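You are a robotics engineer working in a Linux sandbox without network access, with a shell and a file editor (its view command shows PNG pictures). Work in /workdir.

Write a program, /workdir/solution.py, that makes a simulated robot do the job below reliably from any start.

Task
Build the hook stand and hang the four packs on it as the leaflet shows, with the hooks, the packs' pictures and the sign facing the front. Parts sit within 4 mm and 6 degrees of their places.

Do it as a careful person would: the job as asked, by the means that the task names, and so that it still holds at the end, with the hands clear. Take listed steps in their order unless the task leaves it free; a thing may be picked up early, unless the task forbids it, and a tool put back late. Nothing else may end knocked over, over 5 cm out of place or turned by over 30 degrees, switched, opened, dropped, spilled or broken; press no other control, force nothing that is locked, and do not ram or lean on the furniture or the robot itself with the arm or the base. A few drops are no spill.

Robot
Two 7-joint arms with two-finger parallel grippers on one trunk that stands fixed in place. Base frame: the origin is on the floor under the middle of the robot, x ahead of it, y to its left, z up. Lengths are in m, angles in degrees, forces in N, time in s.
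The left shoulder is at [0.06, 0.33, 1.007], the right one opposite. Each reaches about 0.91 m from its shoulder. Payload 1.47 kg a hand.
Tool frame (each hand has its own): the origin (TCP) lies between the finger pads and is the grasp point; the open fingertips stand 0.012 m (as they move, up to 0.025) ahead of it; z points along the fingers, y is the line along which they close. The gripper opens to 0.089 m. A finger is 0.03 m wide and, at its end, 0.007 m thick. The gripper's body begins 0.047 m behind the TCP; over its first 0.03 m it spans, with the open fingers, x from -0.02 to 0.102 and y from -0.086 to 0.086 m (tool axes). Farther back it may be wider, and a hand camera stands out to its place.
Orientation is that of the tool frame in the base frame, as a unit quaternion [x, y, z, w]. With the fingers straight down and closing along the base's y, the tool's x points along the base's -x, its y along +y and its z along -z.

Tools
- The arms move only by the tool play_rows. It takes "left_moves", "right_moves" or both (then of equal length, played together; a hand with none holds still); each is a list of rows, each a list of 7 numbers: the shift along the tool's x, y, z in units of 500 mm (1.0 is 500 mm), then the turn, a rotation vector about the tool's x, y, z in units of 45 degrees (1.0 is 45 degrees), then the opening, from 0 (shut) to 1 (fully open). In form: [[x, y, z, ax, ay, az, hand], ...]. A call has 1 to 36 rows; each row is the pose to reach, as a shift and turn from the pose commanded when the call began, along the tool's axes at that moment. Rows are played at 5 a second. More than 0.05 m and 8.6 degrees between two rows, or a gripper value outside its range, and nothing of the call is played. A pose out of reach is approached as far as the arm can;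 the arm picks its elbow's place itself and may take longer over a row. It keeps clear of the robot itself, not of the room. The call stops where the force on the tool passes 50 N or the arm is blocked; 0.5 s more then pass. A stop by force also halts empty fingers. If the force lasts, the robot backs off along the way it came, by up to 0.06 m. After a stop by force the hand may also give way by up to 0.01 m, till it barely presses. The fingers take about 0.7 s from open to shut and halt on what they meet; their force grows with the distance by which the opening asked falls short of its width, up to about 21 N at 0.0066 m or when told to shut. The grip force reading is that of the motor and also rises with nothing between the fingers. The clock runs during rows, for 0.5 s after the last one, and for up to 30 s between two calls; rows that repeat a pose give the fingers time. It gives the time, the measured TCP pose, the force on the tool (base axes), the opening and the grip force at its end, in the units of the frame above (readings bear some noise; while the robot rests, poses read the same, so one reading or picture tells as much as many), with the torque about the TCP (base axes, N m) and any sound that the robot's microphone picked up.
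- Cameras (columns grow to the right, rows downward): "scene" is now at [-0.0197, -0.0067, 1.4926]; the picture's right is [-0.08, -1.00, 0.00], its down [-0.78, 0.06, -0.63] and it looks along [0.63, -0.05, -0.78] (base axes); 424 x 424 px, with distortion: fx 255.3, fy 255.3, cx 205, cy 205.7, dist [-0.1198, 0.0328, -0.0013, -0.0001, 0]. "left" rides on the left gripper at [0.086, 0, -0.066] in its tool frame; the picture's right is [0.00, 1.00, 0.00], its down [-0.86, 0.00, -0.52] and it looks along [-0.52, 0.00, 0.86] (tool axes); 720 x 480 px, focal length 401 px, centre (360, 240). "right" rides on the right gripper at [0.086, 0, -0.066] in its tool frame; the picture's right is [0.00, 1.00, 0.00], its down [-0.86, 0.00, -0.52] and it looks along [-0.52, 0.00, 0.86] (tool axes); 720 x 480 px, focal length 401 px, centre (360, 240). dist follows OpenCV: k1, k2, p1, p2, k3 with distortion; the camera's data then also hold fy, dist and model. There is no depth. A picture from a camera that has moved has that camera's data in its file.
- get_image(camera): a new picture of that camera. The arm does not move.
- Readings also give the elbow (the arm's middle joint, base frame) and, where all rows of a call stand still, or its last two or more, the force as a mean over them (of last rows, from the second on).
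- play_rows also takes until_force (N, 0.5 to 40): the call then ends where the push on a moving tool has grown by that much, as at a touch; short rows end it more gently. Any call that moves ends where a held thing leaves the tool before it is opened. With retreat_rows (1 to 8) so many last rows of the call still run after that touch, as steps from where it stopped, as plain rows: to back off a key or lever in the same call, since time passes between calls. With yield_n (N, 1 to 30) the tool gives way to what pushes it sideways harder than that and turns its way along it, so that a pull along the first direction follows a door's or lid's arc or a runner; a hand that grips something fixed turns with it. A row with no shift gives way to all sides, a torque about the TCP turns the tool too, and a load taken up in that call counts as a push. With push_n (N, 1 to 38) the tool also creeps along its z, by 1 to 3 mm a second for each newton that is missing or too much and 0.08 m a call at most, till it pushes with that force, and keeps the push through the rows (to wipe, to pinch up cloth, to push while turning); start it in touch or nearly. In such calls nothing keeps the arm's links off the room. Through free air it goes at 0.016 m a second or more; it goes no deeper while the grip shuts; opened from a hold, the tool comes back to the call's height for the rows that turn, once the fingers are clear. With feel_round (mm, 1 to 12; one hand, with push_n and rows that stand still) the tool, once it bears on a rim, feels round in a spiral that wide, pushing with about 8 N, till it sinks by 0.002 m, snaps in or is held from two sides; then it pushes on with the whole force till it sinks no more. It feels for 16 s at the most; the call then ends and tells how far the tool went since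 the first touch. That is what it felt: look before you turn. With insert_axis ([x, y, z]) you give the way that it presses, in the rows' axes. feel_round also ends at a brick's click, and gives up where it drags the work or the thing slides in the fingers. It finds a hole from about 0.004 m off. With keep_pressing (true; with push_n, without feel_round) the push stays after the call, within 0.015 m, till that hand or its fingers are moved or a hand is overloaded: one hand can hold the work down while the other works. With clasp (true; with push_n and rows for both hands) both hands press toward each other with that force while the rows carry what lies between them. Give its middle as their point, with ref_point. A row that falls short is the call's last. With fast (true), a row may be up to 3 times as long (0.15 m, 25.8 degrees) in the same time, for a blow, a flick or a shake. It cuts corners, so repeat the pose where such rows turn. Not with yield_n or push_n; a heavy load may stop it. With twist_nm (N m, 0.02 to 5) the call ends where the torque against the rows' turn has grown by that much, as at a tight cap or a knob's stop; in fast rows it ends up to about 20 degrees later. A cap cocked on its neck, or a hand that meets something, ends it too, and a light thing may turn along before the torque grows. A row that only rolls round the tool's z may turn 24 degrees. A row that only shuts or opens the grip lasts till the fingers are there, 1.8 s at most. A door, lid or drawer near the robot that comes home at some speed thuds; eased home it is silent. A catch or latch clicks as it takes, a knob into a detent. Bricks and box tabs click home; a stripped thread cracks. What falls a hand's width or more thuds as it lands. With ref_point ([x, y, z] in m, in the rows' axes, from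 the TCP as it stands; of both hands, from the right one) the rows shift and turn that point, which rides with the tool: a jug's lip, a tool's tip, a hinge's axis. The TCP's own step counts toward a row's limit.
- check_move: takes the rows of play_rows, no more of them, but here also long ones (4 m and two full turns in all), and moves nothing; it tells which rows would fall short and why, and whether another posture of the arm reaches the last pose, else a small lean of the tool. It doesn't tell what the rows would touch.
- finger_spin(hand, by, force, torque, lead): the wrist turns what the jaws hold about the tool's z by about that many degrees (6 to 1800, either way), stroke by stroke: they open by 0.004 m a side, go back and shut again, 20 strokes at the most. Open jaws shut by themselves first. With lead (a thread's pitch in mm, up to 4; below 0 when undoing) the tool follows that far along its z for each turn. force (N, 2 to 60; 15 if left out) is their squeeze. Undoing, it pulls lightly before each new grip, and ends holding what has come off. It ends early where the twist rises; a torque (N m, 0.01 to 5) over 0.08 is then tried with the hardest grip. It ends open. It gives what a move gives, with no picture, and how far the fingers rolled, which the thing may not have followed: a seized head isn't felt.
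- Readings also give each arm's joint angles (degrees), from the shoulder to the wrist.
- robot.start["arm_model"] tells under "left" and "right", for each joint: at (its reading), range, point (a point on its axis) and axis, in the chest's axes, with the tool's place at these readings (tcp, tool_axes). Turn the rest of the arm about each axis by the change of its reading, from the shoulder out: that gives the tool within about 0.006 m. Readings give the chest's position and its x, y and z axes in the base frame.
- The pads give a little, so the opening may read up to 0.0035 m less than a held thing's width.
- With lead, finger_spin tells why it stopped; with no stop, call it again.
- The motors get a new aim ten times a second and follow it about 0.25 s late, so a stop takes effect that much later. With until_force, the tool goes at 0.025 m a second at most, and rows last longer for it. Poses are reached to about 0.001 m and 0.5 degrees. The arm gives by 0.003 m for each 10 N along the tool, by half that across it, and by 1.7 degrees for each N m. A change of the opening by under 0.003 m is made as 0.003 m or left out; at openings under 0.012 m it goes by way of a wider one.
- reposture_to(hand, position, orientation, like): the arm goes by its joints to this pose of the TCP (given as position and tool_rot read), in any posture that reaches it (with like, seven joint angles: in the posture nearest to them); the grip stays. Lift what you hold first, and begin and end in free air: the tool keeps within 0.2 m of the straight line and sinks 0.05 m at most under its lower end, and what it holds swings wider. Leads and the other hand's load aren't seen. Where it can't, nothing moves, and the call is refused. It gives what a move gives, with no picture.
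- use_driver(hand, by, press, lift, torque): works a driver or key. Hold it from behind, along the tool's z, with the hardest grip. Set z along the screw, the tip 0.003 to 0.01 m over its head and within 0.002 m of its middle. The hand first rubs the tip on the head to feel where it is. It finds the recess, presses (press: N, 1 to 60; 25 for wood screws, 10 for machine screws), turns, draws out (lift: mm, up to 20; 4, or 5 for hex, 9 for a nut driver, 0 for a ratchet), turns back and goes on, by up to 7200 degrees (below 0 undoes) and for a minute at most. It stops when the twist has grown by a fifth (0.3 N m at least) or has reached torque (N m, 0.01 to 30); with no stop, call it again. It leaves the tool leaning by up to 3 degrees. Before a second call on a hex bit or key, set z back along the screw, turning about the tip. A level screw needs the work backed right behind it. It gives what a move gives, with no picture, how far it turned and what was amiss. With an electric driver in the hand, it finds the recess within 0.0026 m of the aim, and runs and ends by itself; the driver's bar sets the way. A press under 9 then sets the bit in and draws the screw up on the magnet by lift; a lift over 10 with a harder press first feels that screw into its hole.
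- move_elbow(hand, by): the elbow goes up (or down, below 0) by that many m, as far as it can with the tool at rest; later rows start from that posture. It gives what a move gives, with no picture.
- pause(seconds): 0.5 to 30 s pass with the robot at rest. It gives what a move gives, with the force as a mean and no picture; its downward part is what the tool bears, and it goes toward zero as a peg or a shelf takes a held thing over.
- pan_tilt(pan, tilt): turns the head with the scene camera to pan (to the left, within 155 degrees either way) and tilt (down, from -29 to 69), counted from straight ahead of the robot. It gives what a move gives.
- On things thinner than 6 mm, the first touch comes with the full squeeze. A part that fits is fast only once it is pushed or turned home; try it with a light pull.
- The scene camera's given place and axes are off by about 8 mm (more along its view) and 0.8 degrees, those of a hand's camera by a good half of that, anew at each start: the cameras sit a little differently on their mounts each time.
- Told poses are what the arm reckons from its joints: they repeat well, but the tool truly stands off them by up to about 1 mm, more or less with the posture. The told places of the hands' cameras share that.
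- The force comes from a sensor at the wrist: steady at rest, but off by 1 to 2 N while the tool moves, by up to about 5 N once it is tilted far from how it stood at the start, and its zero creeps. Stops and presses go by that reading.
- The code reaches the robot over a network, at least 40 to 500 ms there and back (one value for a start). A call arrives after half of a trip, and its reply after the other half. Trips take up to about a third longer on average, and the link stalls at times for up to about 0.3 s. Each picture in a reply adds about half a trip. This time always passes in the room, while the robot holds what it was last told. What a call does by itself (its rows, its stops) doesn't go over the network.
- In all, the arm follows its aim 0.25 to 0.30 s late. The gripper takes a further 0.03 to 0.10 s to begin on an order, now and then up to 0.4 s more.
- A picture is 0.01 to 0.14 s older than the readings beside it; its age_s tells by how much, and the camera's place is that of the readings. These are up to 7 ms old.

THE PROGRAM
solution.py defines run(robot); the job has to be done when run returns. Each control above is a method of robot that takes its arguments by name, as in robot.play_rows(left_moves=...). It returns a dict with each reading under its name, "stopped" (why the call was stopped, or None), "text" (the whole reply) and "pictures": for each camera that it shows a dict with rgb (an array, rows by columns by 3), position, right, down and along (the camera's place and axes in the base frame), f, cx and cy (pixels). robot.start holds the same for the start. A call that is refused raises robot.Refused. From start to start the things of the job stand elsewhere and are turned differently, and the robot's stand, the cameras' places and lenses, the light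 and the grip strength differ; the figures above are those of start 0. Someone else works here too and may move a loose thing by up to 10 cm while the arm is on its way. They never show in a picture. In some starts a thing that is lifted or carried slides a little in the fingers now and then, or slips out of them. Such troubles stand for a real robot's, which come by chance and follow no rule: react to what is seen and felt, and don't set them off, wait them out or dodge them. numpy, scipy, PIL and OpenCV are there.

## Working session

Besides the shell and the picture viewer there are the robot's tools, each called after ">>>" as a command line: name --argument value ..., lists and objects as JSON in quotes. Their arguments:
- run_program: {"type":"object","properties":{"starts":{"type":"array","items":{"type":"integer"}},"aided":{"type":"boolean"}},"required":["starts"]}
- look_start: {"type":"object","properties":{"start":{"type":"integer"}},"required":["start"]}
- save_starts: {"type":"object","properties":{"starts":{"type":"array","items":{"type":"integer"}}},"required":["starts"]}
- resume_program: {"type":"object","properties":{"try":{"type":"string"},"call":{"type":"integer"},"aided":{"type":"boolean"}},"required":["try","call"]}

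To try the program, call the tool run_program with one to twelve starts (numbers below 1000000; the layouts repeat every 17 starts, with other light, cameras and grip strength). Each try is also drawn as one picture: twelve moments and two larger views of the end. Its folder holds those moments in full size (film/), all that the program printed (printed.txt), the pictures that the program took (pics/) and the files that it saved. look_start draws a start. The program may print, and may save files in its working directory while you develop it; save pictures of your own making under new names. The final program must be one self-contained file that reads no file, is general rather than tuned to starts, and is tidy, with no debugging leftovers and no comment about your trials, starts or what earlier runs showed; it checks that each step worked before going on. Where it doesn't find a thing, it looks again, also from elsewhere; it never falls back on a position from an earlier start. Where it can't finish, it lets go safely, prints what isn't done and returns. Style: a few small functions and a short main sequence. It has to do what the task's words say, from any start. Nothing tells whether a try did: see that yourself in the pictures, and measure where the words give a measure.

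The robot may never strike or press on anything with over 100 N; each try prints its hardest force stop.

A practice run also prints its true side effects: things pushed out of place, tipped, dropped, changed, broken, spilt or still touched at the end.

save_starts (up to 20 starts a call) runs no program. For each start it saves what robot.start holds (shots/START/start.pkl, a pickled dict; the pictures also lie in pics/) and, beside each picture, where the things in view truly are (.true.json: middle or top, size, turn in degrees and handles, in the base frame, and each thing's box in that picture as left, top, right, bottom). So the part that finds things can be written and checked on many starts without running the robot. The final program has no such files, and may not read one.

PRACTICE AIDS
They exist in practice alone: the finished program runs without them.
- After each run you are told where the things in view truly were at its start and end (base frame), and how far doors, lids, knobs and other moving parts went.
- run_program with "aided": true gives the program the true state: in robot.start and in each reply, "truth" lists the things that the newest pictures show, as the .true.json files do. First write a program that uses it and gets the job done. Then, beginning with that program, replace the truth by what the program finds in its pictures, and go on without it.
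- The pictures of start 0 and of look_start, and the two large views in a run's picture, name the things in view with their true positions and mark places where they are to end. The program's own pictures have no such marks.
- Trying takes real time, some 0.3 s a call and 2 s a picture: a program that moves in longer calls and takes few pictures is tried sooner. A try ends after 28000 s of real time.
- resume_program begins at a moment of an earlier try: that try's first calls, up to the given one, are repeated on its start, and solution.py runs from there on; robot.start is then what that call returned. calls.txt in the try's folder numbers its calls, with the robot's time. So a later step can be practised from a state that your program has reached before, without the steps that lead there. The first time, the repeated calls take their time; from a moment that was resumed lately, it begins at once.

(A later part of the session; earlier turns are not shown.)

```bash
cd /workdir; wc -l src/*.py; cat src/1_shapes.py src/2_vision.py
```

```text
  296 src/1_shapes.py
  283 src/2_vision.py
  147 src/3_arm.py
  207 src/4_bench.py
  165 src/5_survey.py
  231 src/6_skills.py
  195 src/7_stand.py
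 1524 total
"""Builds the hook stand and hangs the four packs in the leaflet's order.

Every thing has a box model. Its pose is found by fitting the model's edges to the hand cameras'
pictures, and the same models keep the arms clear of the table, the shelf and the other things.
Poses are 4x4 matrices in metres; models are written in millimetres, with their front toward -y.
"""
from collections import namedtuple
from functools import cached_property, lru_cache, partial
from itertools import chain, islice, permutations, product, repeat
from operator import itemgetter

import cv2
import numpy as np
from numpy.linalg import inv, norm
from scipy.spatial import cKDTree
from scipy.spatial.transform import Rotation

MM = 0.001
TABLE = 0.74
OPEN = 0.0888
DOWN = np.array([0, 0, -1.0])
# Ranges of hue, saturation and value, with the table taken as a grey of value 1.
COLOURS = dict(pale=(-35, 325, 0, 0.25, 0.3, 9), dark=(-35, 325, 0, 0.6, 0, 0.75), red=(-35, 14, 0.3, 1, 0.15, 9),
               wood=(16, 42, 0.28, 1, 0.2, 9), yellow=(35, 85, 0.3, 1, 0.3, 9), green=(100, 170, 0.28, 1, 0.15, 9),
               teal=(175, 225, 0.3, 1, 0.2, 9), purple=(235, 310, 0.28, 1, 0.15, 9), mirror=(-35, 325, 0, 1, 0, 9))
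PACKS = ('red', 'yellow', 'green', 'purple')

# tool: the tool's pose in the part's frame. entry: the same before the jaws shut and set the part square.
Grasp = namedtuple('Grasp', 'tool entry width cost')


class Trouble(Exception):
    """A step did not work, but may when it is tried again."""


class Lost(Exception):
    """A thing is nowhere to be seen."""


# ---------------------------------------------------------------- geometry

def pose(rotation=np.eye(3), place=(0, 0, 0)):
    result = np.eye(4)
    result[:3, :3], result[:3, 3] = rotation, place
    return result


def shift(x=0.0, y=0.0, z=0.0):
    return pose(place=(x, y, z))


def turn(axis, degrees):
    return pose(cv2.Rodrigues(np.radians(degrees) * np.eye(3)['xyz'.index(axis)])[0])


def apply(frame, points):
    return points @ frame[:3, :3].T + frame[:3, 3]


def rotvec(rotation):
    return Rotation.from_matrix(rotation[:3, :3]).as_rotvec()


def apart(a, b):
    """The distance (m) and the angle (degrees) between two poses."""
    return norm(a[:3, 3] - b[:3, 3]), np.degrees(norm(rotvec(a[:3, :3].T @ b[:3, :3])))


def box_distance(boxes, points):
    """For each point, how far it is outside the nearest box (below 0 inside)."""
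    low, high = boxes.T[..., None]
    along = np.ascontiguousarray(points.T)[:, None]
    return np.maximum(low - along, along - high).max(0).min(0)


def hidden(boxes, points, eye):
    """Which points the boxes hide from the eye."""
    length = norm(points - eye, axis=1)
    rays = np.ascontiguousarray((points - eye).T) / length + 1e-12
    a, b = (boxes.T - eye[:, None])[..., None] / rays[:, None]
    enter, leave = np.minimum(a, b).max(0), np.maximum(a, b).min(0)
    return (np.minimum(leave, length) - np.maximum(enter, 0) > 0.2 * MM).any(0)


# ---------------------------------------------------------------- models

def as_boxes(rows):
    return np.array(rows, float).reshape(-1, 3, 2) * MM


def tube(x, y, outer, inner, low, high):
    return [(x - outer, x - inner, y - outer, y + outer, low, high),
            (x + inner, x + outer, y - outer, y + outer, low, high),
            (x - inner, x + inner, y - outer, y - inner, low, high),
            (x - inner, x + inner, y + inner, y + outer, low, high)]


def outline(*corners):
    return [(a, b, 0) for a, b in zip(corners, corners[1:] + corners[:1])]


def patch(colour, xs, ys, zs, normal=(0, 0, 0)):
    return [(*point, *normal, list(COLOURS).index(colour)) for point in product(xs, ys, zs)]


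def line_samples(a, b, radius=0.0, count=None):
    """Rows of point, direction and (for the side of a round rod) signed radius."""
    count = count or int(np.clip(norm(b - a) / (2 * MM), 1, 30))
    points = np.linspace(a, b, count + 2)[1:-1]
    return np.c_[points, np.tile([*(b - a) / norm(b - a), radius], (count, 1))]


def box_edges(boxes, count):
    """Samples of the edges of a union of boxes, without its flat seams."""
    for box, axis, ends in product(boxes, range(3), product((0, 1), repeat=2)):
        across = [(axis + 1) % 3, (axis + 2) % 3]
        a, b = box[:, 0].copy(), box[:, 1].copy()
        a[across] = b[across] = box[across, ends]
        rows = line_samples(a, b, count=count)
        filled = sum(box_distance(boxes, rows[:, :3] + np.array(side) @ np.eye(3)[across]) < 0
                     for side in product((-0.3 * MM, 0.3 * MM), repeat=2))
        yield rows[filled % 2 == 1]


def box_skin(box, spacing):
    axes = [np.linspace(low, high, int((high - low) / spacing) + 2) for low, high in box]
    points = np.stack(np.meshgrid(*axes), -1).reshape(-1, 3)
    return points[box_distance(box[None], points) > -1e-6]


def fingertip(width):
    """How far the fingertips stand ahead of the TCP; they swing on links of 55 mm."""
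    return np.sqrt(0.055 ** 2 - (width / 2 - 0.009) ** 2) - 0.030


@lru_cache(maxsize=None)
def hand_boxes(width):
    """The fingers, the gripper's body and, last, the camera, in the tool frame."""
    inner, tip = width / 2 / MM, fingertip(width) / MM
    finger = [(-15, 15, inner, inner + 7, tip - 10, tip),
              (-15, 15, inner, inner + 12.5, tip - 40, tip - 10),
              (-15, 15, inner, inner + 25, tip - 52, tip - 40),
              (-15, 15, min(inner, 38), min(inner + 50, 87), -90, tip - 52)]
    mirrored = [(x0, x1, -y1, -y0, z0, z1) for x0, x1, y0, y1, z0, z1 in finger]
    return as_boxes([*finger, *mirrored, (-29, 29, -54, 54, -90, -47), (-38, 38, -54, 54, -190, -90),
                     (-60, -33, -20, 20, -123, -80), (35, 85, -8, 8, -128, -85), (72, 112, -17, 17, -100, -61)])


def grasps_round(skin, point, axis, width, past, cost=0):
    """Grasps that close along the axis at the point, from all directions in which the hand clears the skin."""
    closing = {'x': turn('z', 90), 'y': np.eye(4), 'z': turn('x', 90)}[axis]
    back = shift(z=past * MM - fingertip(width * MM))
    for angle, flip in product(range(0, 360, 10), (0, 180)):
        tool = shift(*np.array(point) * MM) @ closing @ turn('y', angle) @ turn('z', flip)
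        local = apply(inv(tool @ back), skin)
        pinched = local[(abs(local[:, 0]) < 0.012) & (abs(local[:, 1]) > (width / 2 - 1) * MM)]
        bite = fingertip(width * MM) - pinched[:, 2].min(initial=1)
        if bite > 0.005 and box_distance(hand_boxes(width * MM), local).min() > -0.5 * MM:
            for skew in (0, 8, -8, 16, -16):
                yield Grasp(tool @ back, tool @ turn('x', skew) @ back, width * MM,
                            cost + 0.1 * abs(skew) + 150 * max(0.012 - bite, 0))


class Shape:
    """boxes: its body. bulk: more of it, with no edges to fit. lines: printed or round edges.

    spots: points of known colour, each seen from the side of its normal; the first leads searches.
    grips: (point between the pads, closing axis, width, how far the fingertips pass that point, cost).
    rests: the ways in which it can lie on the table, as turns about y and then x, the proper one first.
    twins: how many turns about its z leave it the same. squeeze: how far under its width the jaws are sent.
    """

    def __init__(self, boxes=(), bulk=(), lines=(), spots=(), grips=(), rests=((0, 0),), twins=1, spacing=5,
                 per_edge=None, squeeze=OPEN, hangs=False):
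        self.squeeze, self.hangs = squeeze, hangs
        self.boxes = as_boxes([*boxes, *bulk])
        self.opaque = as_boxes(boxes)
        drawn = [line_samples(np.array(a) * MM, np.array(b) * MM, r * MM) for a, b, r in lines]
        self.edges = np.vstack([*box_edges(self.opaque, per_edge), *drawn])
        self.spots = np.array(spots, float).reshape(-1, 7) * ([MM] * 3 + [1] * 4)
        self.skin = np.vstack([box_skin(box, spacing * MM) for box in self.boxes] or [self.edges[:, :3]])
        self.middle = (self.skin.min(0) + self.skin.max(0)) / 2
        self.size = norm(np.ptp(self.skin, axis=0))
        self.is_long = self.size > 0.15
        turns = [turn('x', x) @ turn('y', y) for y, x in rests]
        self.rests = [shift(z=TABLE - apply(turned, self.skin)[:, 2].min()) @ turned for turned in turns]
        self.grasps = [grasp for grip in grips for grasp in grasps_round(self.skin, *grip)]
        self.twins = [turn('z', 360 * k / twins) for k in range(twins)]


def low_grips(point, axis, width):
    """Grips for a thing that has fallen over, where the table keeps slanted fingers from going far."""
    return [(point, axis, width, past, 1.5 - past / 10) for past in (8, 3, -2, -7)]


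def pack_shape(colour):
    hole = [line for y in (-0.7, 0.7) for line in outline(
        *((5 * np.cos(a), y, 85 + 5 * np.sin(a)) for a in np.radians(range(-20, 201, 10))))[:-1]]
    return Shape([(-19.8, 19.8, -12, 12, 0, 70), (-19.8, 19.8, -0.7, 0.7, 70, 97)], lines=hole,
                 spots=patch(colour, [0, -13, 13], [0], [73]) + patch(colour, [-13, 13], [0], [88])
                 + patch(colour, [-20], [0], [15, 45], (-1, 0, 0))
                 + patch(colour, [20], [0], [15, 45], (1, 0, 0))
                 + patch(colour, [-15, 15], [-12], [5, 21, 50], (0, -1, 0))
                 + patch('pale', [-13, 13], [12], [28, 45, 62], (0, 1, 0)),
                 grips=[((0, 0, 72), 'x', 40, 14), *low_grips((0, 0, 55), 'x', 40), *low_grips((0, 0, 55), 'y', 24),
                        ((0, 0, 72), 'y', 24, 14, 2), ((0, 0, 10), 'x', 40, 2, 2), ((0, 0, 10), 'y', 24, 2, 2)],
                 rests=[(0, 0), (0, 90), (0, -90), (90, 0), (-90, 0)], squeeze=0.003, hangs=True)


def on_leaflet(right, up):
    """A point of the leaning sheet, from its middle."""
    return right, 0.47 * up - 20, 274 + 0.883 * up


def leaflet_frame(left, right, low, high):
    return outline(*(on_leaflet(*at) for at in ((left, low), (right, low), (right, high), (left, high))))


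SEATS = (-99, -33, 33, 99)
RIBS = (21, -21, 45, -45, 87, -87, 111, -111)
ROD = np.array([(0, -7.5, -16), (0, -68, -10.7)])
BASE = Shape([(-155, 155, -64.8, 64.8, 0, 7.4), (-60, 60, -64.8, -61, 7.4, 12.5),
              *tube(-135, 30, 12.2, 9.5, 7.4, 50), *tube(135, 30, 12.2, 9.5, 7.4, 50)],
             lines=outline((-60, -55, 7.6), (60, -55, 7.6), (60, -27, 7.6), (-60, -27, 7.6)),
             spots=patch('yellow', [0, -30, 30, -55, 55], [-31], [8])
             + patch('teal', [-140, -85, 85, 140], [-50, 0, 50], [8]) + patch('teal', [-40, 0, 40], [35], [8]),
             grips=[((x, 30, 40), axis, 25, 12) for x in (135, -135) for axis in 'xy'])
BOARD = Shape([(-100, 100, -100, 100, 0, 11.7), (-95, 95, -19, -11, 11.7, 50),
               *tube(-45, 60, 17, 9.8, 11.7, 37), *tube(45, 60, 17, 9.8, 11.7, 37)],
              spots=patch('wood', [0, -48, 48, -92, 92], [-88, -50, 20], [12]) + patch('wood', [-85, 0, 85], [88], [12]))
POST = Shape([(-7.8, 7.8, -7.8, 7.8, 0, 159.5), (-4.8, 4.8, -4.8, 4.8, 159.5, 202)],
             spots=patch('mirror', [0], [0], [160]), twins=4, per_edge=12,
             grips=[grip for axis in 'xy' for grip in (((0, 0, 186), axis, 10, 18), *low_grips((0, 0, 135), axis, 15.6))],
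             rests=[(0, 0), (0, 90)])
BAR = Shape([(-125.5, 125.5, -4, 4, 1, 21), *tube(-135, 0, 9.5, 5.4, 0, 22), *tube(135, 0, 9.5, 5.4, 0, 22),
             *((x - 1.5, x + 1.5, -4, 4, 21, 25.4) for x in RIBS)],
            spots=patch('yellow', RIBS, [0], [23.5]) + patch('dark', [-135, -99, -66, 0, 66, 99, 135], [0], [16]),
            grips=[*(((x, 0, 13), 'y', 8, 8, abs(x) / 150) for x in (0, 66, -66, 105, -105)),
                   *(((x, 0, 11), 'z', 20, 7, 1 + abs(x) / 150) for x in (0, 66, -66))],
            rests=[(0, 0), (0, 90)], twins=2)
SIGN = Shape([(-125.4, 125.4, -2, 2, 8.3, 58), *tube(-135, 0, 9.6, 5.4, 0, 28), *tube(135, 0, 9.6, 5.4, 0, 28)],
             spots=patch('yellow', [135, -135], [7.5, -7.5], [26])
             + patch('yellow', [-118, -50, 0, 50, 118], [-1.7], [52], (0, -1, 0))
             + patch('pale', [-100, -50, 0, 50, 100], [1.7], [30], (0, 1, 0)),
             grips=[((x, 0, 42), 'y', 4, 18, abs(x) / 150) for x in (0, 55, -55, 100, -100)],
             rests=[(0, 0), (0, 90), (0, -90), (0, 104), (0, -104)])
HOOK = Shape([(-9, 9, -7.4, 7.4, 0, 2.8), (-9, 9, -7.4, -4.5, -20, 0), (-9, 9, 4.5, 7.4, -20, 0)],
             bulk=[(-2, 2, -28, -7.4, -18, -12), (-2, 2, -48, -28, -16, -10), (-2, 2, -68, -48, -14.5, -8.5)],
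             lines=[(*ROD, 1.7), (*ROD, -1.7)], spots=patch('mirror', [0], [0], [-5]),
             grips=[((0, 0, -4), 'y', 15, 7), *(((x, 0, z), 'y', 15, 0, 0.7) for x in (-6.5, 0, 6.5) for z in (-4, -10)),
                    *(((0, y, z), 'x', 18, 0, 0.7) for y in (-8, -2, 4) for z in (-4, -9, -14)),
                    *(((x, 0, -8.6), 'z', 22.8, 0, 1.2) for x in (-5, 0, 5))],
             rests=[(0, 7), (90, 6), (-90, 6), (180, 11), (0, -90)])
LEAFLET = Shape(bulk=[(-320, 320, -130, 110, 115, 145), (-900, 900, 95, 110, 0, 700),
                      *((-215, 215, -105 + 18 * k, -65 + 18 * k, 140 + 33 * k, 175 + 33 * k) for k in range(8))],
                lines=leaflet_frame(-210, 210, -148.5, 148.5) + leaflet_frame(106, 199, -104, -65)
                + leaflet_frame(0, 102, -141, 119),
                spots=[row for at in product((152, 115, 190), (-98, -69)) for row in patch('dark', *zip(on_leaflet(*at)))]
                + [row for at in product((115, 190), (-122, -47)) for row in patch('pale', *zip(on_leaflet(*at)))],
                spacing=18)
PADS = Shape(lines=[line for y in (-44.4, 44.4)
                    for line in (((-11, y, 10), (11, y, 10), 0), ((-14, y, 7), (-14, y, -14), 0))])


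class Part:
    """A thing of the job. Its pose is in the frame of the hand that holds it, of its support or of the robot."""

    def __init__(self, name, shape, where=None, holder=None):
        self.name, self.shape, self.pose, self.holder = name, shape, where, holder
        self.support = self.grasp = None

    @property
    def frame(self):
        return self.holder.tool if self.holder else self.support.pose if self.support else np.eye(4)

    @property
    def world(self):
        return self.frame @ self.pose

    @property
    def middle(self):
        return apply(self.world, self.shape.middle)

    @property
    def freed(self):
        """Its pose once it is taken off what bears it."""
        return self.world @ shift(0, -0.06, 0.006) if self.support and self.shape.hangs else shift(z=0.05) @ self.world

    def settle(self, where, support=None):
        self.holder, self.support = None, support
        self.pose = inv(self.frame) @ where

    def misfit(self, where):
        """How far its middle is from where it would be at that pose (m), and how far it is turned (degrees)."""
        return (norm(self.middle - apply(where, self.shape.middle)),
< truncated lines 305-308 >
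...--------------------------------- seeing

# How far a fit expects a pose to be off: shifts (m), then turns (rad), in the axes that carry it.
ON_TABLE = (0.01, 0.01, 0.0003, 0.001, 0.001, 0.1)
SEATED = (0.001, 0.001, 0.0004, 0.01, 0.01, 0.02)
FALLEN = (0.005, 0.005, 0.002, 0.05, 0.05, 0.1)
UNMOVED = (0.001, 0.001, 0.0002, 0.0005, 0.0005, 0.002)
GRIPPED = (0.0002, 0.0001, 0.0002, 0.002, 0.002, 0.002)
SLID = (0.0006, 0.0002, 0.001, 0.003, 0.02, 0.003)
FIXED = (1e-6,) * 6
MOUNTED = (0.006,) * 3 + (0.012,) * 3
SWAYING = (0.001,) * 3 + (0.003,) * 3
# Within how many pixels the rounds of a fit look for edges.
NEAR, FAR = (6, 4, 3, 2.5), (16, 10, 6, 4, 3)
ROUND_A_BOX = [0, 1, 3, 2, 0, 4, 5, 1, 5, 7, 3, 7, 6, 2, 6, 4]


def camera_pose(picture):
    axes = np.array([picture['right'], picture['down'], picture['along']]).T
    return pose(Rotation.from_matrix(axes).as_matrix(), picture['position'])


class View:
    """One picture of a hand's camera, with the parts that may hide each other in it."""

    def __init__(self, arm, picture, parts):
        self.arm, self.parts, self.width = arm, parts, arm.width
        self.tool, self.mount = camera_pose(picture) @ inv(arm.told_mount), np.eye(4)
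        self.focal, self.centre = picture['f'], np.array([picture['cx'], picture['cy']]) - 0.5
        self.image = cv2.GaussianBlur(np.float32(picture['rgb']), (0, 0), 0.7)

    @property
    def camera(self):
        return self.tool @ self.arm.mount @ self.mount

    @cached_property
    def colours(self):
        """For each of the COLOURS, which pixels may be of it."""
        hsv = cv2.cvtColor(self.image / self.arm.grey, cv2.COLOR_RGB2HSV)
        hsv[..., 0] = (hsv[..., 0] + 35) % 360 - 35
        return np.array([cv2.inRange(hsv, ranges[::2], ranges[1::2]) > 0 for ranges in COLOURS.values()])

    @cached_property
    def edge_distance(self):
        """For eight directions, each pixel's distance to an edge that faces that way."""
        dx, dy = cv2.Sobel(self.image, -1, 1, 0), cv2.Sobel(self.image, -1, 0, 1)
        facing = np.arctan2(2 * (dx * dy).sum(2), (dx * dx - dy * dy).sum(2)) / 2
        edges = cv2.Canny(np.uint8(self.image), 14, 28, L2gradient=True) > 0
        return np.array([cv2.distanceTransform(np.uint8(~edges | (abs(np.sin(facing - k * np.pi / 8)) > 0.35)),
                                               cv2.DIST_L2, 3) for k in range(8)])

    def carrier(self, part):
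        """From the frame that the part's pose is given in to the camera's."""
        return inv(self.arm.mount) if part.holder is self.arm else inv(self.camera) @ part.frame

    def pixels(self, points):
        return points[..., :2] / np.maximum(points[..., 2:], 1e-3) * self.focal + self.centre

    def lookup(self, points):
        """The rows and columns of points in the camera's frame, and which are in the picture."""
        exact = np.rint(self.pixels(points)).astype(int)
        inside = np.clip(exact, 3, np.array(self.image.shape[1::-1]) - 4)
        return inside[..., 1], inside[..., 0], (inside == exact).all(-1)

    def visible(self, points, blockers):
        """Which points are in the picture and, if any blockers are given, not behind them or the fingers."""
        seen = self.lookup(points)[2]
        solids = [(part.shape.opaque, inv(self.carrier(part) @ part.pose))
                  for part in blockers if part.pose is not None]
        solids += [(hand_boxes(part.holder.width), inv(self.carrier(part)))
                   for part in blockers if part.holder not in (None, self.arm)]
        if blockers:
            solids.append((hand_boxes(self.width + 0.002)[:9] + np.array([-0.5, 0.5]) * MM, self.arm.mount))
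        for boxes, frame in solids:
            seen[seen] = ~hidden(boxes, apply(frame, points[seen]), frame[:3, 3])
        return seen

    def model_edges(self, part, blockers, every=1):
        """The part's edge points in sight, in the camera's frame, and their normals in the picture."""
        frame, edges = self.carrier(part) @ part.pose, part.shape.edges[::every]
        points = apply(frame, edges[:, :3])
        side = np.cross(points, edges[:, 3:6] @ frame[:3, :3].T)
        length = norm(side, axis=1, keepdims=True) + 1e-12
        points = points + edges[:, 6:] * side / length
        seen = self.visible(points, blockers) & (length[:, 0] > 0.2 * norm(points, axis=1))
        return points[seen], side[seen, :2] / norm(side[seen, :2], axis=1, keepdims=True)

    def model_spots(self, part, blockers):
        frame, spots = self.carrier(part) @ part.pose, part.shape.spots
        points = apply(frame, spots[:, :3])
        toward = -(spots[:, 3:6] @ frame[:3, :3].T * points).sum(1) / norm(points, axis=1)
        seen = self.visible(points, [other for other in blockers if other is not part])
        seen &= (toward > 0.2) | ~spots[:, 3:6].any(1)
        return points[seen], spots[seen, 6].astype(int)

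    def unexplained(self, known):
        """Which pixels are near a strong edge that is none of the known parts'."""
        edges = cv2.Canny(np.uint8(self.image), 30, 60, L2gradient=True)
        for part in known:
            for box in part.shape.boxes:
                corners = apply(self.carrier(part) @ part.pose, np.array(list(product(*box))))
                if corners[:, 2].min() > 0.02:
                    cv2.polylines(edges, [np.int32(self.pixels(corners[ROUND_A_BOX]))], False, 0, 7)
        return cv2.blur(edges, (21, 21)) > 8

    def edge_offsets(self, points, normals, radius):
        """How many pixels along its normal each point is from an edge of the picture (nan: none)."""
        steps = np.arange(-radius - 1, radius + 1.1, 0.5)
        lines = self.pixels(points)[:, None] + normals[:, None] * steps[:, None]
        tangents = normals[:, None, ::-1] * (1, -1)
        a, b, c = (cv2.remap(self.image, np.float32(lines + tangents * k), None, cv2.INTER_CUBIC,
                             borderMode=cv2.BORDER_REPLICATE) for k in (-1.5, 0, 1.5))
        profile = (a + b + c) / 3
        slope = norm(profile[:, 2:] - profile[:, :-2], axis=2)
        before, at, after = slope[:, :-2], slope[:, 1:-1], slope[:, 2:]
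        peaks = (at > before) & (at >= after) & (at > 3.5) & (at > norm(c - a, axis=2)[:, 2:-2] / 2)
        offsets = steps[2:-2] + (after - before) / np.maximum(8 * at - 4 * (before + after), 1e-6)
        merit = peaks * np.minimum(at, 4 * radius) * np.exp(-(steps[2:-2] / radius) ** 2)
        return np.where(peaks.any(1), offsets[np.arange(len(points)), merit.argmax(1)], np.nan)


def edge_equations(part, view, radius):
    """The edges' offsets, and how they change as the part and as the camera shift and turn."""
    points, normals = view.model_edges(part, [] if part.shape is PADS else view.parts)
    offsets = view.edge_offsets(points, normals, radius) if len(points) else np.zeros(0)
    found = np.isfinite(offsets)
    points, normals, depth = points[found], normals[found], points[found, 2:]
    slope = np.c_[normals, -(normals * points[:, :2] / depth).sum(1)] * view.focal / depth
    carrier = view.carrier(part)
    lever = points - apply(carrier, pivot(part))
    by_part = np.c_[slope @ carrier[:3, :3], np.cross(lever, slope) @ carrier[:3, :3]]
    return offsets[found], by_part, -np.c_[slope, np.cross(points, slope)]


def pivot(part):
    return np.array([0, 0, 0.01]) if part.holder else part.pose[:3, 3]


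def nudge(step, about=np.zeros(3)):
    return shift(*(about + step[:3])) @ pose(cv2.Rodrigues(step[3:])[0]) @ shift(*-about)


def fit(slack, views, radii=NEAR):
    """Moves the keys of slack (parts, and arms or views for their cameras) till models and pictures agree."""
    slots = {key: slice(6 * k, 6 * k + 6) for k, key in enumerate(slack)}
    scale = np.concatenate(list(slack.values()))
    moved = np.zeros(len(scale))
    for radius in radii:
        blocks = []
        for part, view in product((key for key in slack if isinstance(key, Part)), views):
            if part.shape is PADS and part.holder is not view.arm:
                continue
            offsets, by_part, by_camera = edge_equations(part, view, radius)
            block = np.zeros((len(offsets), len(scale) + 1))
            block[:, slots[part]], block[:, -1] = by_part, offsets
            for owner in slots.keys() & {view, view.arm}:
                block[:, slots[owner]] = by_camera
            blocks.append(block)
        slopes, offsets = np.vstack(blocks)[:, :-1] * scale, np.vstack(blocks)[:, -1]
        step = np.zeros(len(scale))
        for tolerance in radius * np.geomspace(1, 0.25, 6):
            weights = (1 + ((offsets - slopes @ step) / tolerance) ** 2) ** -2 / (radius / 2) ** 2
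            step = np.linalg.solve(slopes.T * weights @ slopes + np.eye(len(scale)),
                                   slopes.T @ (weights * offsets) - moved)
        moved += step
        for key, slot in slots.items():
            if isinstance(key, Part):
                key.pose = nudge((step * scale)[slot], pivot(key)) @ key.pose
            else:
                key.mount = key.mount @ nudge((step * scale)[slot])


def agreement(part, views, share=0.0):
    """From 0 to 1, how well the pictures bear out the part's colours and at least that share of its edges."""
    edges, spots = [], []
    for view in views:
        points, normals = view.model_edges(part, view.parts)
        if len(points):
            edges.extend(abs(view.edge_offsets(points, normals, 2.5)) < np.maximum(1.3, 0.5 * MM * view.focal / points[:, 2]))
        points, colours = view.model_spots(part, view.parts)
        spots.extend(view.colours[(colours, *view.lookup(points)[:2])])
    return sum(edges) / max(len(edges), share * len(part.shape.edges), 25) * (sum(spots) + 2) / (len(spots) + 2)


def others(part, view):
    return [other for other in view.parts if other is not part and other.pose is not None]


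def is_possible(part, where, view):
    """Whether the part, at that pose, is outside all other things."""
    return all(box_distance(other.shape.boxes, apply(inv(other.world) @ where, part.shape.edges[:, :3])).min() > -2.5 * MM
               for other in others(part, view))


def best_fit(part, views, slack, starts, share=0.0):
    """Fits the part from each of the poses, the likeliest first, and keeps the best; gives its agreement."""
    best = 0, part.pose
    for part.pose in starts:
        fit({part: slack}, views, (8, 5, 3, 2.5))
        score = agreement(part, views, share)
        if score > best[0] + 0.02 and (slack is not FALLEN or is_possible(part, part.pose, views[0])):
            best = score, part.pose
    part.pose = best[1]
    return best[0]


def lead_places(part, view, mask, height, wanted):
    """Wanted places at that height where the part's leading spot may be, in tiles of 10 cm."""
    rays = np.c_[(np.c_[columns, rows] - view.centre) / view.focal, np.ones(len(rows))] @ view.camera[:3, :3].T
    rays = rays[rays[:, 2] < -0.05]
    places = view.camera[:2, 3] + rays[:, :2] * (height - view.camera[2, 3]) / rays[:, 2:]
    cells = np.unique(np.rint(places / 0.004) @ (1, 1j)) * 0.004
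    places = np.c_[cells.real, cells.imag, np.full(len(cells), height)]
    places = places[wanted(places)]
    places = places[view.visible(apply(inv(view.camera), places + (0, 0, 0.012)), others(part, view))]
    tiles = np.rint(places[:, :2] / 0.1) @ (1, 1j)
    return [places[tiles == tile] for tile in np.unique(tiles)]


def best_place(part, view, turned, places):
    """Of the places for the leading spot, the one where the part, so turned, looks most likely."""
    part.pose = shift(*(places.mean(0) - apply(turned, part.shape.spots[0, :3]))) @ turned
    points, normals = view.model_edges(part, [part], 1 + len(part.shape.edges) // 150)
    spots, colours = view.model_spots(part, [])
    if len(points) < 20:
        return 0, part.pose
    moves = ((places - places.mean(0)) @ view.camera[:3, :3])[:, None]
    rows, columns, inside = view.lookup(spots + moves)
    colour = ((view.colours[colours, rows, columns] & inside).sum(1) + 1) / (len(spots) + 1)
    facing = np.rint(np.arctan2(normals[:, 1], normals[:, 0]) * 8 / np.pi).astype(int) % 8
    rows, columns, inside = view.lookup(points + moves)
    miss = view.edge_distance[facing, rows, columns] * points[:, 2] / view.focal
    score = colour * (inside * np.maximum(1 - miss / 0.008, 0)).mean(1)
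    return score.max(), shift(*(places[score.argmax()] - places.mean(0))) @ part.pose


def around(middle, reach):
    return lambda places: (abs(places[:, :2] - middle[:2]) < reach).all(1)


def likely_poses(part, view, rests, wanted, swing):
    """Scores and poses of the part at the table's height, the best first; those beside a better one count less."""
    shape, guesses = part.shape, []
    mask = view.colours[int(shape.spots[0, 6])] & (len(rests) == 1 or view.unexplained(others(part, view)))
    for rest in rests:
        step = np.clip(0.8 / norm(np.ptp(apply(rest, shape.edges[:, :3])[:, :2], axis=0)), 4, 12)
        for places in lead_places(part, view, mask, apply(rest, shape.spots[0, :3])[2], wanted):
            tile = [best_place(part, view, turn('z', yaw) @ rest, places) for yaw in np.arange(-swing, swing, step)]
            guesses += [(score * 0.96 ** rank, where) for rank, (score, where) in enumerate(best_first(tile))]
    return best_first(guesses)


def best_first(guesses):
    return sorted(guesses, key=itemgetter(0), reverse=True)


def raised(part, views, score, where):
    """A guess, moved up the last picture's line of sight till it is possible and the first picture bears it out."""
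    spot = apply(where, part.shape.spots[0, :3])
    sight = views[-1].camera[:3, 3] - spot
    lifts = np.outer(np.arange(0, 0.045, 0.002), sight / sight[2])
    lifts = lifts[max((k for k in range(0, len(lifts), 2) if not is_possible(part, shift(*lifts[k]) @ where, views[0])), default=0):]
    second, where = best_place(part, views[0], where, spot + lifts[:None if len(views) > 1 else 3])
    return score * second, where


def search(part, views, rests, wanted, swing=180):
    """Puts the part at the wanted place where it agrees best with the pictures; gives the agreement.

    rests are the ways in which it may lie; each is tried in the last picture at all headings within swing degrees.
    With several rests it is taken for a fallen thing, which may lie on another.
    """
    if len(rests) > 1:
        guesses = [raised(part, views, *guess) for guess in likely_poses(part, views[-1], rests, wanted, swing)[:40]]
        guesses, slack, share = best_first(guesses)[:24], FALLEN, 0.33 * len(views)
    else:
        guesses = likely_poses(part, views[-1], rests, wanted, min(swing, 180 / len(part.shape.twins)))
        guesses, slack, share = guesses[:10], ON_TABLE, 0.33
    poses = [where for _, where in guesses]
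    return best_fit(part, views, slack, poses + [where @ turn('z', 180) for where in poses[:2]], share)
```

```bash
cd /workdir; cat src/3_arm.py src/4_bench.py
```

```text
# ---------------------------------------------------------------- moving

STAND_OFF = 0.055
HOPELESS = 7


def aimed(place, yaw, pitch=0):
    """A tool pose. At yaw 0 the camera is on the robot's side; pitch swings the fingers away from it."""
    return shift(*place) @ turn('z', yaw) @ turn('y', 180 - pitch)


def lean(tools):
    """0 for fingers that point straight down, 2 for level ones."""
    return 2 * (1 + tools[..., 2, 2])


def between(start, end, step):
    """Poses on the straight way to end, about step apart."""
    length, angle = apart(start, end)
    move = inv(start) @ end
    shares = np.linspace(0, 1, min(int(max(length / step, angle / 6)) + 2, 37))[1:]
    return [start @ nudge(share * np.r_[move[:3, 3], rotvec(move)]) for share in shares]


def play(goals, **options):
    """Takes each arm through its list of tool poses; tells whether nothing stopped them."""
    robot = next(iter(goals)).robot
    reply = robot.play_rows(**{f'{arm.side}_moves': arm.rows(poses) for arm, poses in goals.items()}, **options)
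    for arm, poses in goals.items():
        arm.read(reply)
        length, angle = apart(arm.tool, poses[-1])
        arm.aim = arm.tool if reply['stopped'] or length > 0.002 or angle > 1 else poses[-1]
    return not reply['stopped']


class Arm:
    def __init__(self, robot, side):
        self.robot, self.side, self.opening = robot, side, OPEN
        self.outward = 1 if side == 'left' else -1
        self.rest = aimed((0.3, 0.55 * self.outward, 1.1), 180)
        start = self.read(robot.start)
        model, chest = start['arm_model'][side], pose(np.transpose(start['chest axes']), start['chest position'])
        self.first_joints, self.aim = np.radians(model['at']), self.tool
        self.first_tool = chest @ pose(Rotation.from_matrix(np.transpose(model['tool_axes'])).as_matrix(), model['tcp'])
        self.points, self.axes = apply(chest, np.array(model['point'])), model['axis'] @ chest[:3, :3].T
        self.axes /= norm(self.axes, axis=1, keepdims=True)
        self.low, self.high = np.radians(model['range']).T + [[0.1], [-0.1]]
        self.low[3] = np.radians(30)
        self.told_mount = self.mount = inv(self.tool) @ camera_pose(start['pictures'][side])

    def read(self, reply):
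        own = {key[len(self.side) + 1:]: value for key, value in reply.items() if key.startswith(self.side)}
        self.tool = pose(Rotation.from_quat(own['tool_rot']).as_matrix(), own['position'])
        self.joints, self.width = np.radians(own['joint angles']), own['grip_width']
        self.force, self.torque = np.array(own['wrist_force']), np.array(own['ft_torque'])
        return reply

    def is_at(self, goal):
        return np.less(apart(self.tool, goal), (0.005, 2)).all()

    def forward(self, joints):
        """The tool's pose, and a point and the axis of each joint."""
        rotation, place = np.eye(3), np.zeros(3)
        points, axes = np.empty((7, 3)), np.empty((7, 3))
        for k, angle in enumerate(joints - self.first_joints):
            points[k], axes[k] = rotation @ self.points[k] + place, rotation @ self.axes[k]
            rotation = rotation @ cv2.Rodrigues(self.axes[k] * angle)[0]
            place = points[k] - rotation @ self.points[k]
        return pose(rotation, place) @ self.first_tool, points, axes

    def upright(self, goal):
        """Rough joint angles for a tool pose, with the elbow up."""
        joints = np.radians([0.0, 0, 0, 90, 0, 70, 0])
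        wrists = np.array([apply(goal, np.array([0, 0, -0.25])), self.forward(joints)[1][4]]) - self.points[0]
        joints[0] = -np.diff(np.arctan2(wrists[:, 1], wrists[:, 0]))[0] * self.axes[0, 2]
        tool, _, axes = self.forward(joints)
        rest = inv(tool) @ goal
        joints[6] = np.arctan2(rest[1, 0] - rest[0, 1], rest[0, 0] + rest[1, 1]) * (axes[6] @ tool[:3, 2])
        return joints

    def solve(self, goal, joints=None):
        """Joint angles for a tool pose, away from their limits; None if it is out of reach."""
        if norm(apply(goal, np.array([0, 0, -0.25])) - self.points[0]) > 0.72:
            return None
        joints = self.upright(goal) if joints is None else joints
        for step in range(40):
            tool, points, axes = self.forward(joints)
            miss = np.r_[goal[:3, 3] - tool[:3, 3], 0.3 * cv2.Rodrigues(goal[:3, :3] @ tool[:3, :3].T)[0].ravel()]
            if step > 12 and norm(miss) < 0.3 * MM:
                return joints
            slopes = np.c_[np.cross(axes, tool[:3, 3] - points), 0.3 * axes]
            pull = (np.clip(joints, self.low + 0.2, self.high - 0.2) - joints) * (np.arange(7) != 3)
            weights = 25.0 * (pull != 0)
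            pull[2], weights[2] = -joints[2], 1
            weights *= 1e-3 if step < 12 else 1e-5
            damping = np.diag(weights + 1e-5 + 0.3 * miss @ miss)
            change = np.linalg.solve(slopes @ slopes.T + damping, slopes @ miss + weights * pull)
            joints = np.clip(joints + change, self.low, self.high)
        return None

    def strain(self, tools):
        """How awkward tool poses are: leaning, stretched out, or with the wrist rolled near its stop."""
        reach = tools[..., :3, 3] - 0.25 * tools[..., :3, 2] - self.points[0]
        rolled = -(tools[..., :2, 0] * reach[..., :2]).sum(-1) / norm(reach[..., :2], axis=-1)
        stretch = np.interp(norm(reach, axis=-1), (0.15, 0.3, 0.62, 0.68, 0.7, 0.72), (1, 0, 0, 0.3, 0.8, HOPELESS))
        return lean(tools) + stretch + 2 * np.maximum(rolled - 0.8, 0)

    def swing(self, joints, splits=3):
        """Goes to a posture by the joints, in shorter swings if the robot refuses the whole one."""
        goal = self.forward(joints)[0]
        try:
            reply = self.read(self.robot.reposture_to(
                hand=self.side, position=goal[:3, 3].tolist(), like=np.degrees(joints).tolist(),
                orientation=Rotation.from_matrix(goal[:3, :3]).as_quat().tolist()))
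        except self.robot.Refused as refusal:
            if not splits:
                raise Trouble(f'the {self.side} arm does not get there: {refusal}') from refusal
            for posture in ((self.joints + joints) / 2, joints):
                self.swing(posture, splits - 1)
            return
        self.aim = self.tool if reply['stopped'] else goal
        if reply['stopped']:
            raise Trouble(f'the {self.side} arm was {reply["stopped"]}')

    def rows(self, goals):
        moves = [inv(self.aim) @ goal for goal in goals]
        return np.array([[*move[:3, 3] / 0.5, *np.degrees(rotvec(move)) / 45, self.opening / OPEN]
                         for move in moves]).tolist()

    def slide(self, goal, step=0.015, **options):
        """Goes to a tool pose along a straight line; tells whether nothing stopped it."""
        return play({self: between(self.aim, goal, step)}, **options)

    def back_off(self):
        self.slide(self.aim @ shift(z=-STAND_OFF))

    def grip(self, opening):
        self.opening = float(np.clip(opening, 0, OPEN))
        play({self: [self.aim] * 3})

    def look(self, parts):
        self.read(self.robot.pause(seconds=0.5))
        view = View(self, self.robot.get_image(camera=self.side)['pictures'][self.side], parts)
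        self.tool = view.tool
        return view


FOREARM = as_boxes([(-60, 360, -95, 95, -60, 60)])
WRIST = as_boxes([(-55, 55, -55, 55, -300, -190)])
LEVERS = np.array([0.7, 0.6, 0.5, 0.4, 0.3, 0.3, 0.2])
NOTHING = np.zeros((0, 3))
SPARE = 0.014
TIGHT = 0.0015

Plan = namedtuple('Plan', 'cost arm grasp seat twin')


def gap(boxes, frame, points=NOTHING):
    """How far the boxes, placed at frame, are from the points and the table, up to 5 cm."""
    local = apply(inv(frame), points)
    for axis in (2, 1, 0):
        local = local[(local[:, axis] > boxes[:, axis].min() - 0.05) & (local[:, axis] < boxes[:, axis].max() + 0.05)]
    lowest = (boxes * frame[2, :3, None]).min(2).sum(1).min() + frame[2, 3]
    return min(lowest - TABLE, box_distance(boxes, local).min(initial=0.05))


def hand_fits(tools, width, points=NOTHING):
    """Whether the hand, shut or just open, can come along these tool poses to the last one, and leave it backward."""
    opened, last = hand_boxes(width + SPARE), tools[-1]
    return (last[2, 2] < 0.1 and gap(hand_boxes(width), last) > TIGHT
            and all(gap(opened, tool, points) > TIGHT for tool in (*tools[::-1], last @ shift(z=-STAND_OFF / 2)))
            and gap(opened, last @ shift(z=-STAND_OFF), points) > 0.008)


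def limb(arm, joints):
    """The boxes of the wrist and the forearm, so posed, each set with its frame."""
    tool, places, axes = arm.forward(joints)
    along = axes[4] * arm.outward
    return [(WRIST, tool), (FOREARM, pose(np.c_[along, axes[5], np.cross(along, axes[5])], places[4]))]


def can_work(arm, tools, width, points):
    """Whether the hand and the arm fit along these tool poses and reach them in one posture."""
    if not hand_fits(tools, width, points):
        return False
    joints = None
    for tool in (tools[-1] @ shift(z=-STAND_OFF), *tools):
        before, joints = joints, arm.solve(tool)
        if joints is None or (before is not None and abs(joints - before).max() > 0.8):
            return False
        if min(gap(boxes, frame, points) for boxes, frame in limb(arm, joints)) < 0.012:
            return False
    return True


class Bench:
    """The arms and the things, and how an arm gets about among them."""

    def __init__(self, robot):
        self.arms = Arm(robot, 'left'), Arm(robot, 'right')
        self.leaflet, self.base, self.board = Part('leaflet', LEAFLET), Part('base', BASE), Part('board', BOARD)
        self.bar, self.sign = Part('cross bar', BAR), Part('sign', SIGN)
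        self.posts = [Part(f'post {k + 1}', POST) for k in range(2)]
        self.hooks = [Part(f'hook {k + 1}', HOOK) for k in range(4)]
        self.packs = [Part(f'{colour} pack', pack_shape(colour)) for colour in PACKS]
        self.todo = [*self.posts, self.bar, *self.hooks, *self.packs, self.sign]
        self.parts = [self.base, self.board, *self.todo, self.leaflet]
        self.just_located = False

    def other(self, arm):
        return self.arms[arm is self.arms[0]]

    def load(self, arm):
        return [part for part in self.parts if part.holder is arm]

    def nearer(self, point):
        """The free arm that is nearer to the point."""
        return min(self.arms, key=lambda arm: norm(arm.points[0] - point) + 9 * len(self.load(arm)))

    def skins(self, *but):
        """Points on all things that are not in a hand."""
        return np.vstack([NOTHING] + [apply(part.world, part.shape.skin) for part in self.parts
                                      if part.pose is not None and not part.holder and part not in but])

    def solids(self, arm, joints):
        """The boxes of the arm, so posed, and of its load, each set with its frame."""
        (_, tool), _ = links = limb(arm, joints)
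        loads = [(part.shape.boxes, tool @ part.pose) for part in self.load(arm)]
        return [(hand_boxes(arm.width), tool), *links, *loads]

    def obstacles(self, arm):
        """Points on all things and, with room to spare, round the other arm."""
        other = self.other(arm)
        return np.vstack([self.skins()] + [apply(frame, box_skin(box + (-0.04, 0.04), 0.025))
                                           for boxes, frame in self.solids(other, other.joints) for box in boxes])

    def room(self, arm, joints, points):
        return min(gap(boxes, frame, points) for boxes, frame in self.solids(arm, joints))

    def is_clear(self, arm, points, margin, start, end):
        """Whether a swing keeps the margin from the points, or is nearer only while it leaves or nears a tight end."""
        length = abs(end - start) @ LEVERS + 1e-6
        first, last = (self.room(arm, joints, points) - 0.003 for joints in (start, end))
        done = 0
        while done < length:
            room = self.room(arm, start + (end - start) * done / length, points)
            if room < min(margin, first + 0.05 * done, last + 0.05 * (length - done)):
                return False
            done += max(room, 0.008)
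        return True

    def route(self, arm, joints):
        """Postures that lead to the given one. Ways grow up and back from both ends till two can be joined."""
        points, random = self.obstacles(arm), np.random.default_rng(0)
        outs, ins = [[arm.joints]], [[joints]]
        for count in range(300):
            margin = np.interp(count, (40, 150), (0.025, 0.012))
            is_clear = partial(self.is_clear, arm, points, margin)
            if is_clear(outs[-1][-1], ins[-1][-1]):
                path = outs[-1] + ins[-1][::-1]
                for k in range(len(path) - 2, 0, -1):
                    if is_clear(path[k - 1], path[k + 1]):
                        del path[k]
                return path[1:]
            for ways in (outs, ins):
                tools = np.array([arm.forward(way[-1])[0] for way in ways])
                toward = random.normal(tools[0, :3, 3] + (-0.05, 0, 0.25), min(0.02 * count, 0.3)) - tools[:, :3, 3]
                k = norm(toward, axis=1).argmin()
                via = arm.solve(shift(*0.05 * toward[k] / norm(toward[k])) @ tools[k], ways[k][-1])
                if via is not None and self.room(arm, via, points) > 0.6 * margin and is_clear(ways[k][-1], via):
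                    ways.append(ways[k] + [via])
        raise Trouble(f'the {arm.side} arm has no clear way')

    def go(self, arm, goal):
        joints = arm.solve(goal)
        if joints is None:
            raise Trouble(f'the {arm.side} arm does not reach')
        if not arm.is_at(goal):
            for posture in self.route(arm, joints):
                arm.swing(posture)

    def park(self, arm):
        self.go(arm, arm.rest)

    def make_way(self, arm):
        if not self.load(self.other(arm)):
            self.park(self.other(arm))

    def travel(self, arm, goal):
        self.make_way(arm)
        self.go(arm, goal)

    def on_table(self, points, margin=0.03):
        """Which points are within the table, which stands in front of the leaflet."""
        local = apply(inv(self.leaflet.pose), points)
        return (abs(local[..., 0]) < 0.69 - margin) & (local[..., 1] > margin - 0.61)

    def plan(self, part, seats):
        """The handiest way to carry the part to one of the seats, which are all level alike; None if there is none."""
        start, points = part.world, self.skins(part)
        arms = [part.holder] if part.holder else self.arms
        grasps = [part.grasp._replace(tool=inv(part.pose))] if part.holder else [
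            grasp for grasp in part.shape.grasps
            if hand_fits([start @ grasp.entry], grasp.width) and hand_fits([seats[0].at(0) @ grasp.tool], grasp.width)]
        if not grasps:
            return None
        tools, entries, _, costs = map(np.array, zip(*grasps))
        goals = list(product(seats, part.shape.twins))
        picks, puts = start @ entries, np.array([seat.at(0) @ twin @ tools for seat, twin in goals])
        hovers = np.array([seat.at(seat.hover) @ twin @ tools for seat, twin in goals])
        costs = costs + [[seat.cost] for seat, _ in goals] - 0.04 * (picks[..., :3, 0] * puts[..., :3, 0]).sum(-1)
        totals = np.array([costs + arm.strain(picks) * (not part.holder)
                           + np.maximum(arm.strain(hovers), arm.strain(puts)) for arm in arms])

        @lru_cache(maxsize=None)
        def can_pick(a, g):
            return part.holder or can_work(arms[a], [part.freed @ entries[g], picks[g]], grasps[g].width, points)

        for _ in range(4000):
            a, s, g = np.unravel_index(totals.argmin(), totals.shape)
            if totals[a, s, g] > HOPELESS:
                break
            if not can_pick(a, g):
                totals[a, :, g] = np.inf
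            elif can_work(arms[a], [hovers[s, g], puts[s, g]], grasps[g].width - 0.004, points):
                return Plan(totals[a, s, g], arms[a], grasps[g], *goals[s])
            totals[a, s, g] = np.inf
        return None

    def inspect(self, arm, point, distance, suits=lambda sight: True):
        """A picture of the point from the handiest line of sight that suits; None if the camera gets to none."""
        self.make_way(arm)
        points, options = self.obstacles(arm), []
        aim = apply(arm.mount, distance * np.array([0, -0.1, 1]))
        for yaw, pitch in product(range(0, 360, 20), (-20, 0, 20, 40)):
            tool = aimed(point, yaw, pitch) @ shift(*-aim)
            if suits((point - (tool @ arm.mount)[:3, 3]) / distance):
                options.append((arm.strain(tool) + 0.002 * apart(tool, arm.tool)[1], tool))
        for _, tool in sorted(options, key=lambda option: option[0]):
            joints = arm.solve(tool)
            if joints is not None and self.room(arm, joints, points) > 0.025:
                self.travel(arm, tool)
                return arm.look(self.parts)
        return None

    def look_about(self, arm, point, distance, steep=0.0):
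        """Pictures of the point, each from another side."""
        sights = []
        while view := self.inspect(arm, point, distance, lambda sight: sight[2] < -steep and all(
                norm(sight - before) > 0.6 for before in sights)):
            sights.append((point - view.camera[:3, 3]) / distance)
            yield view
```

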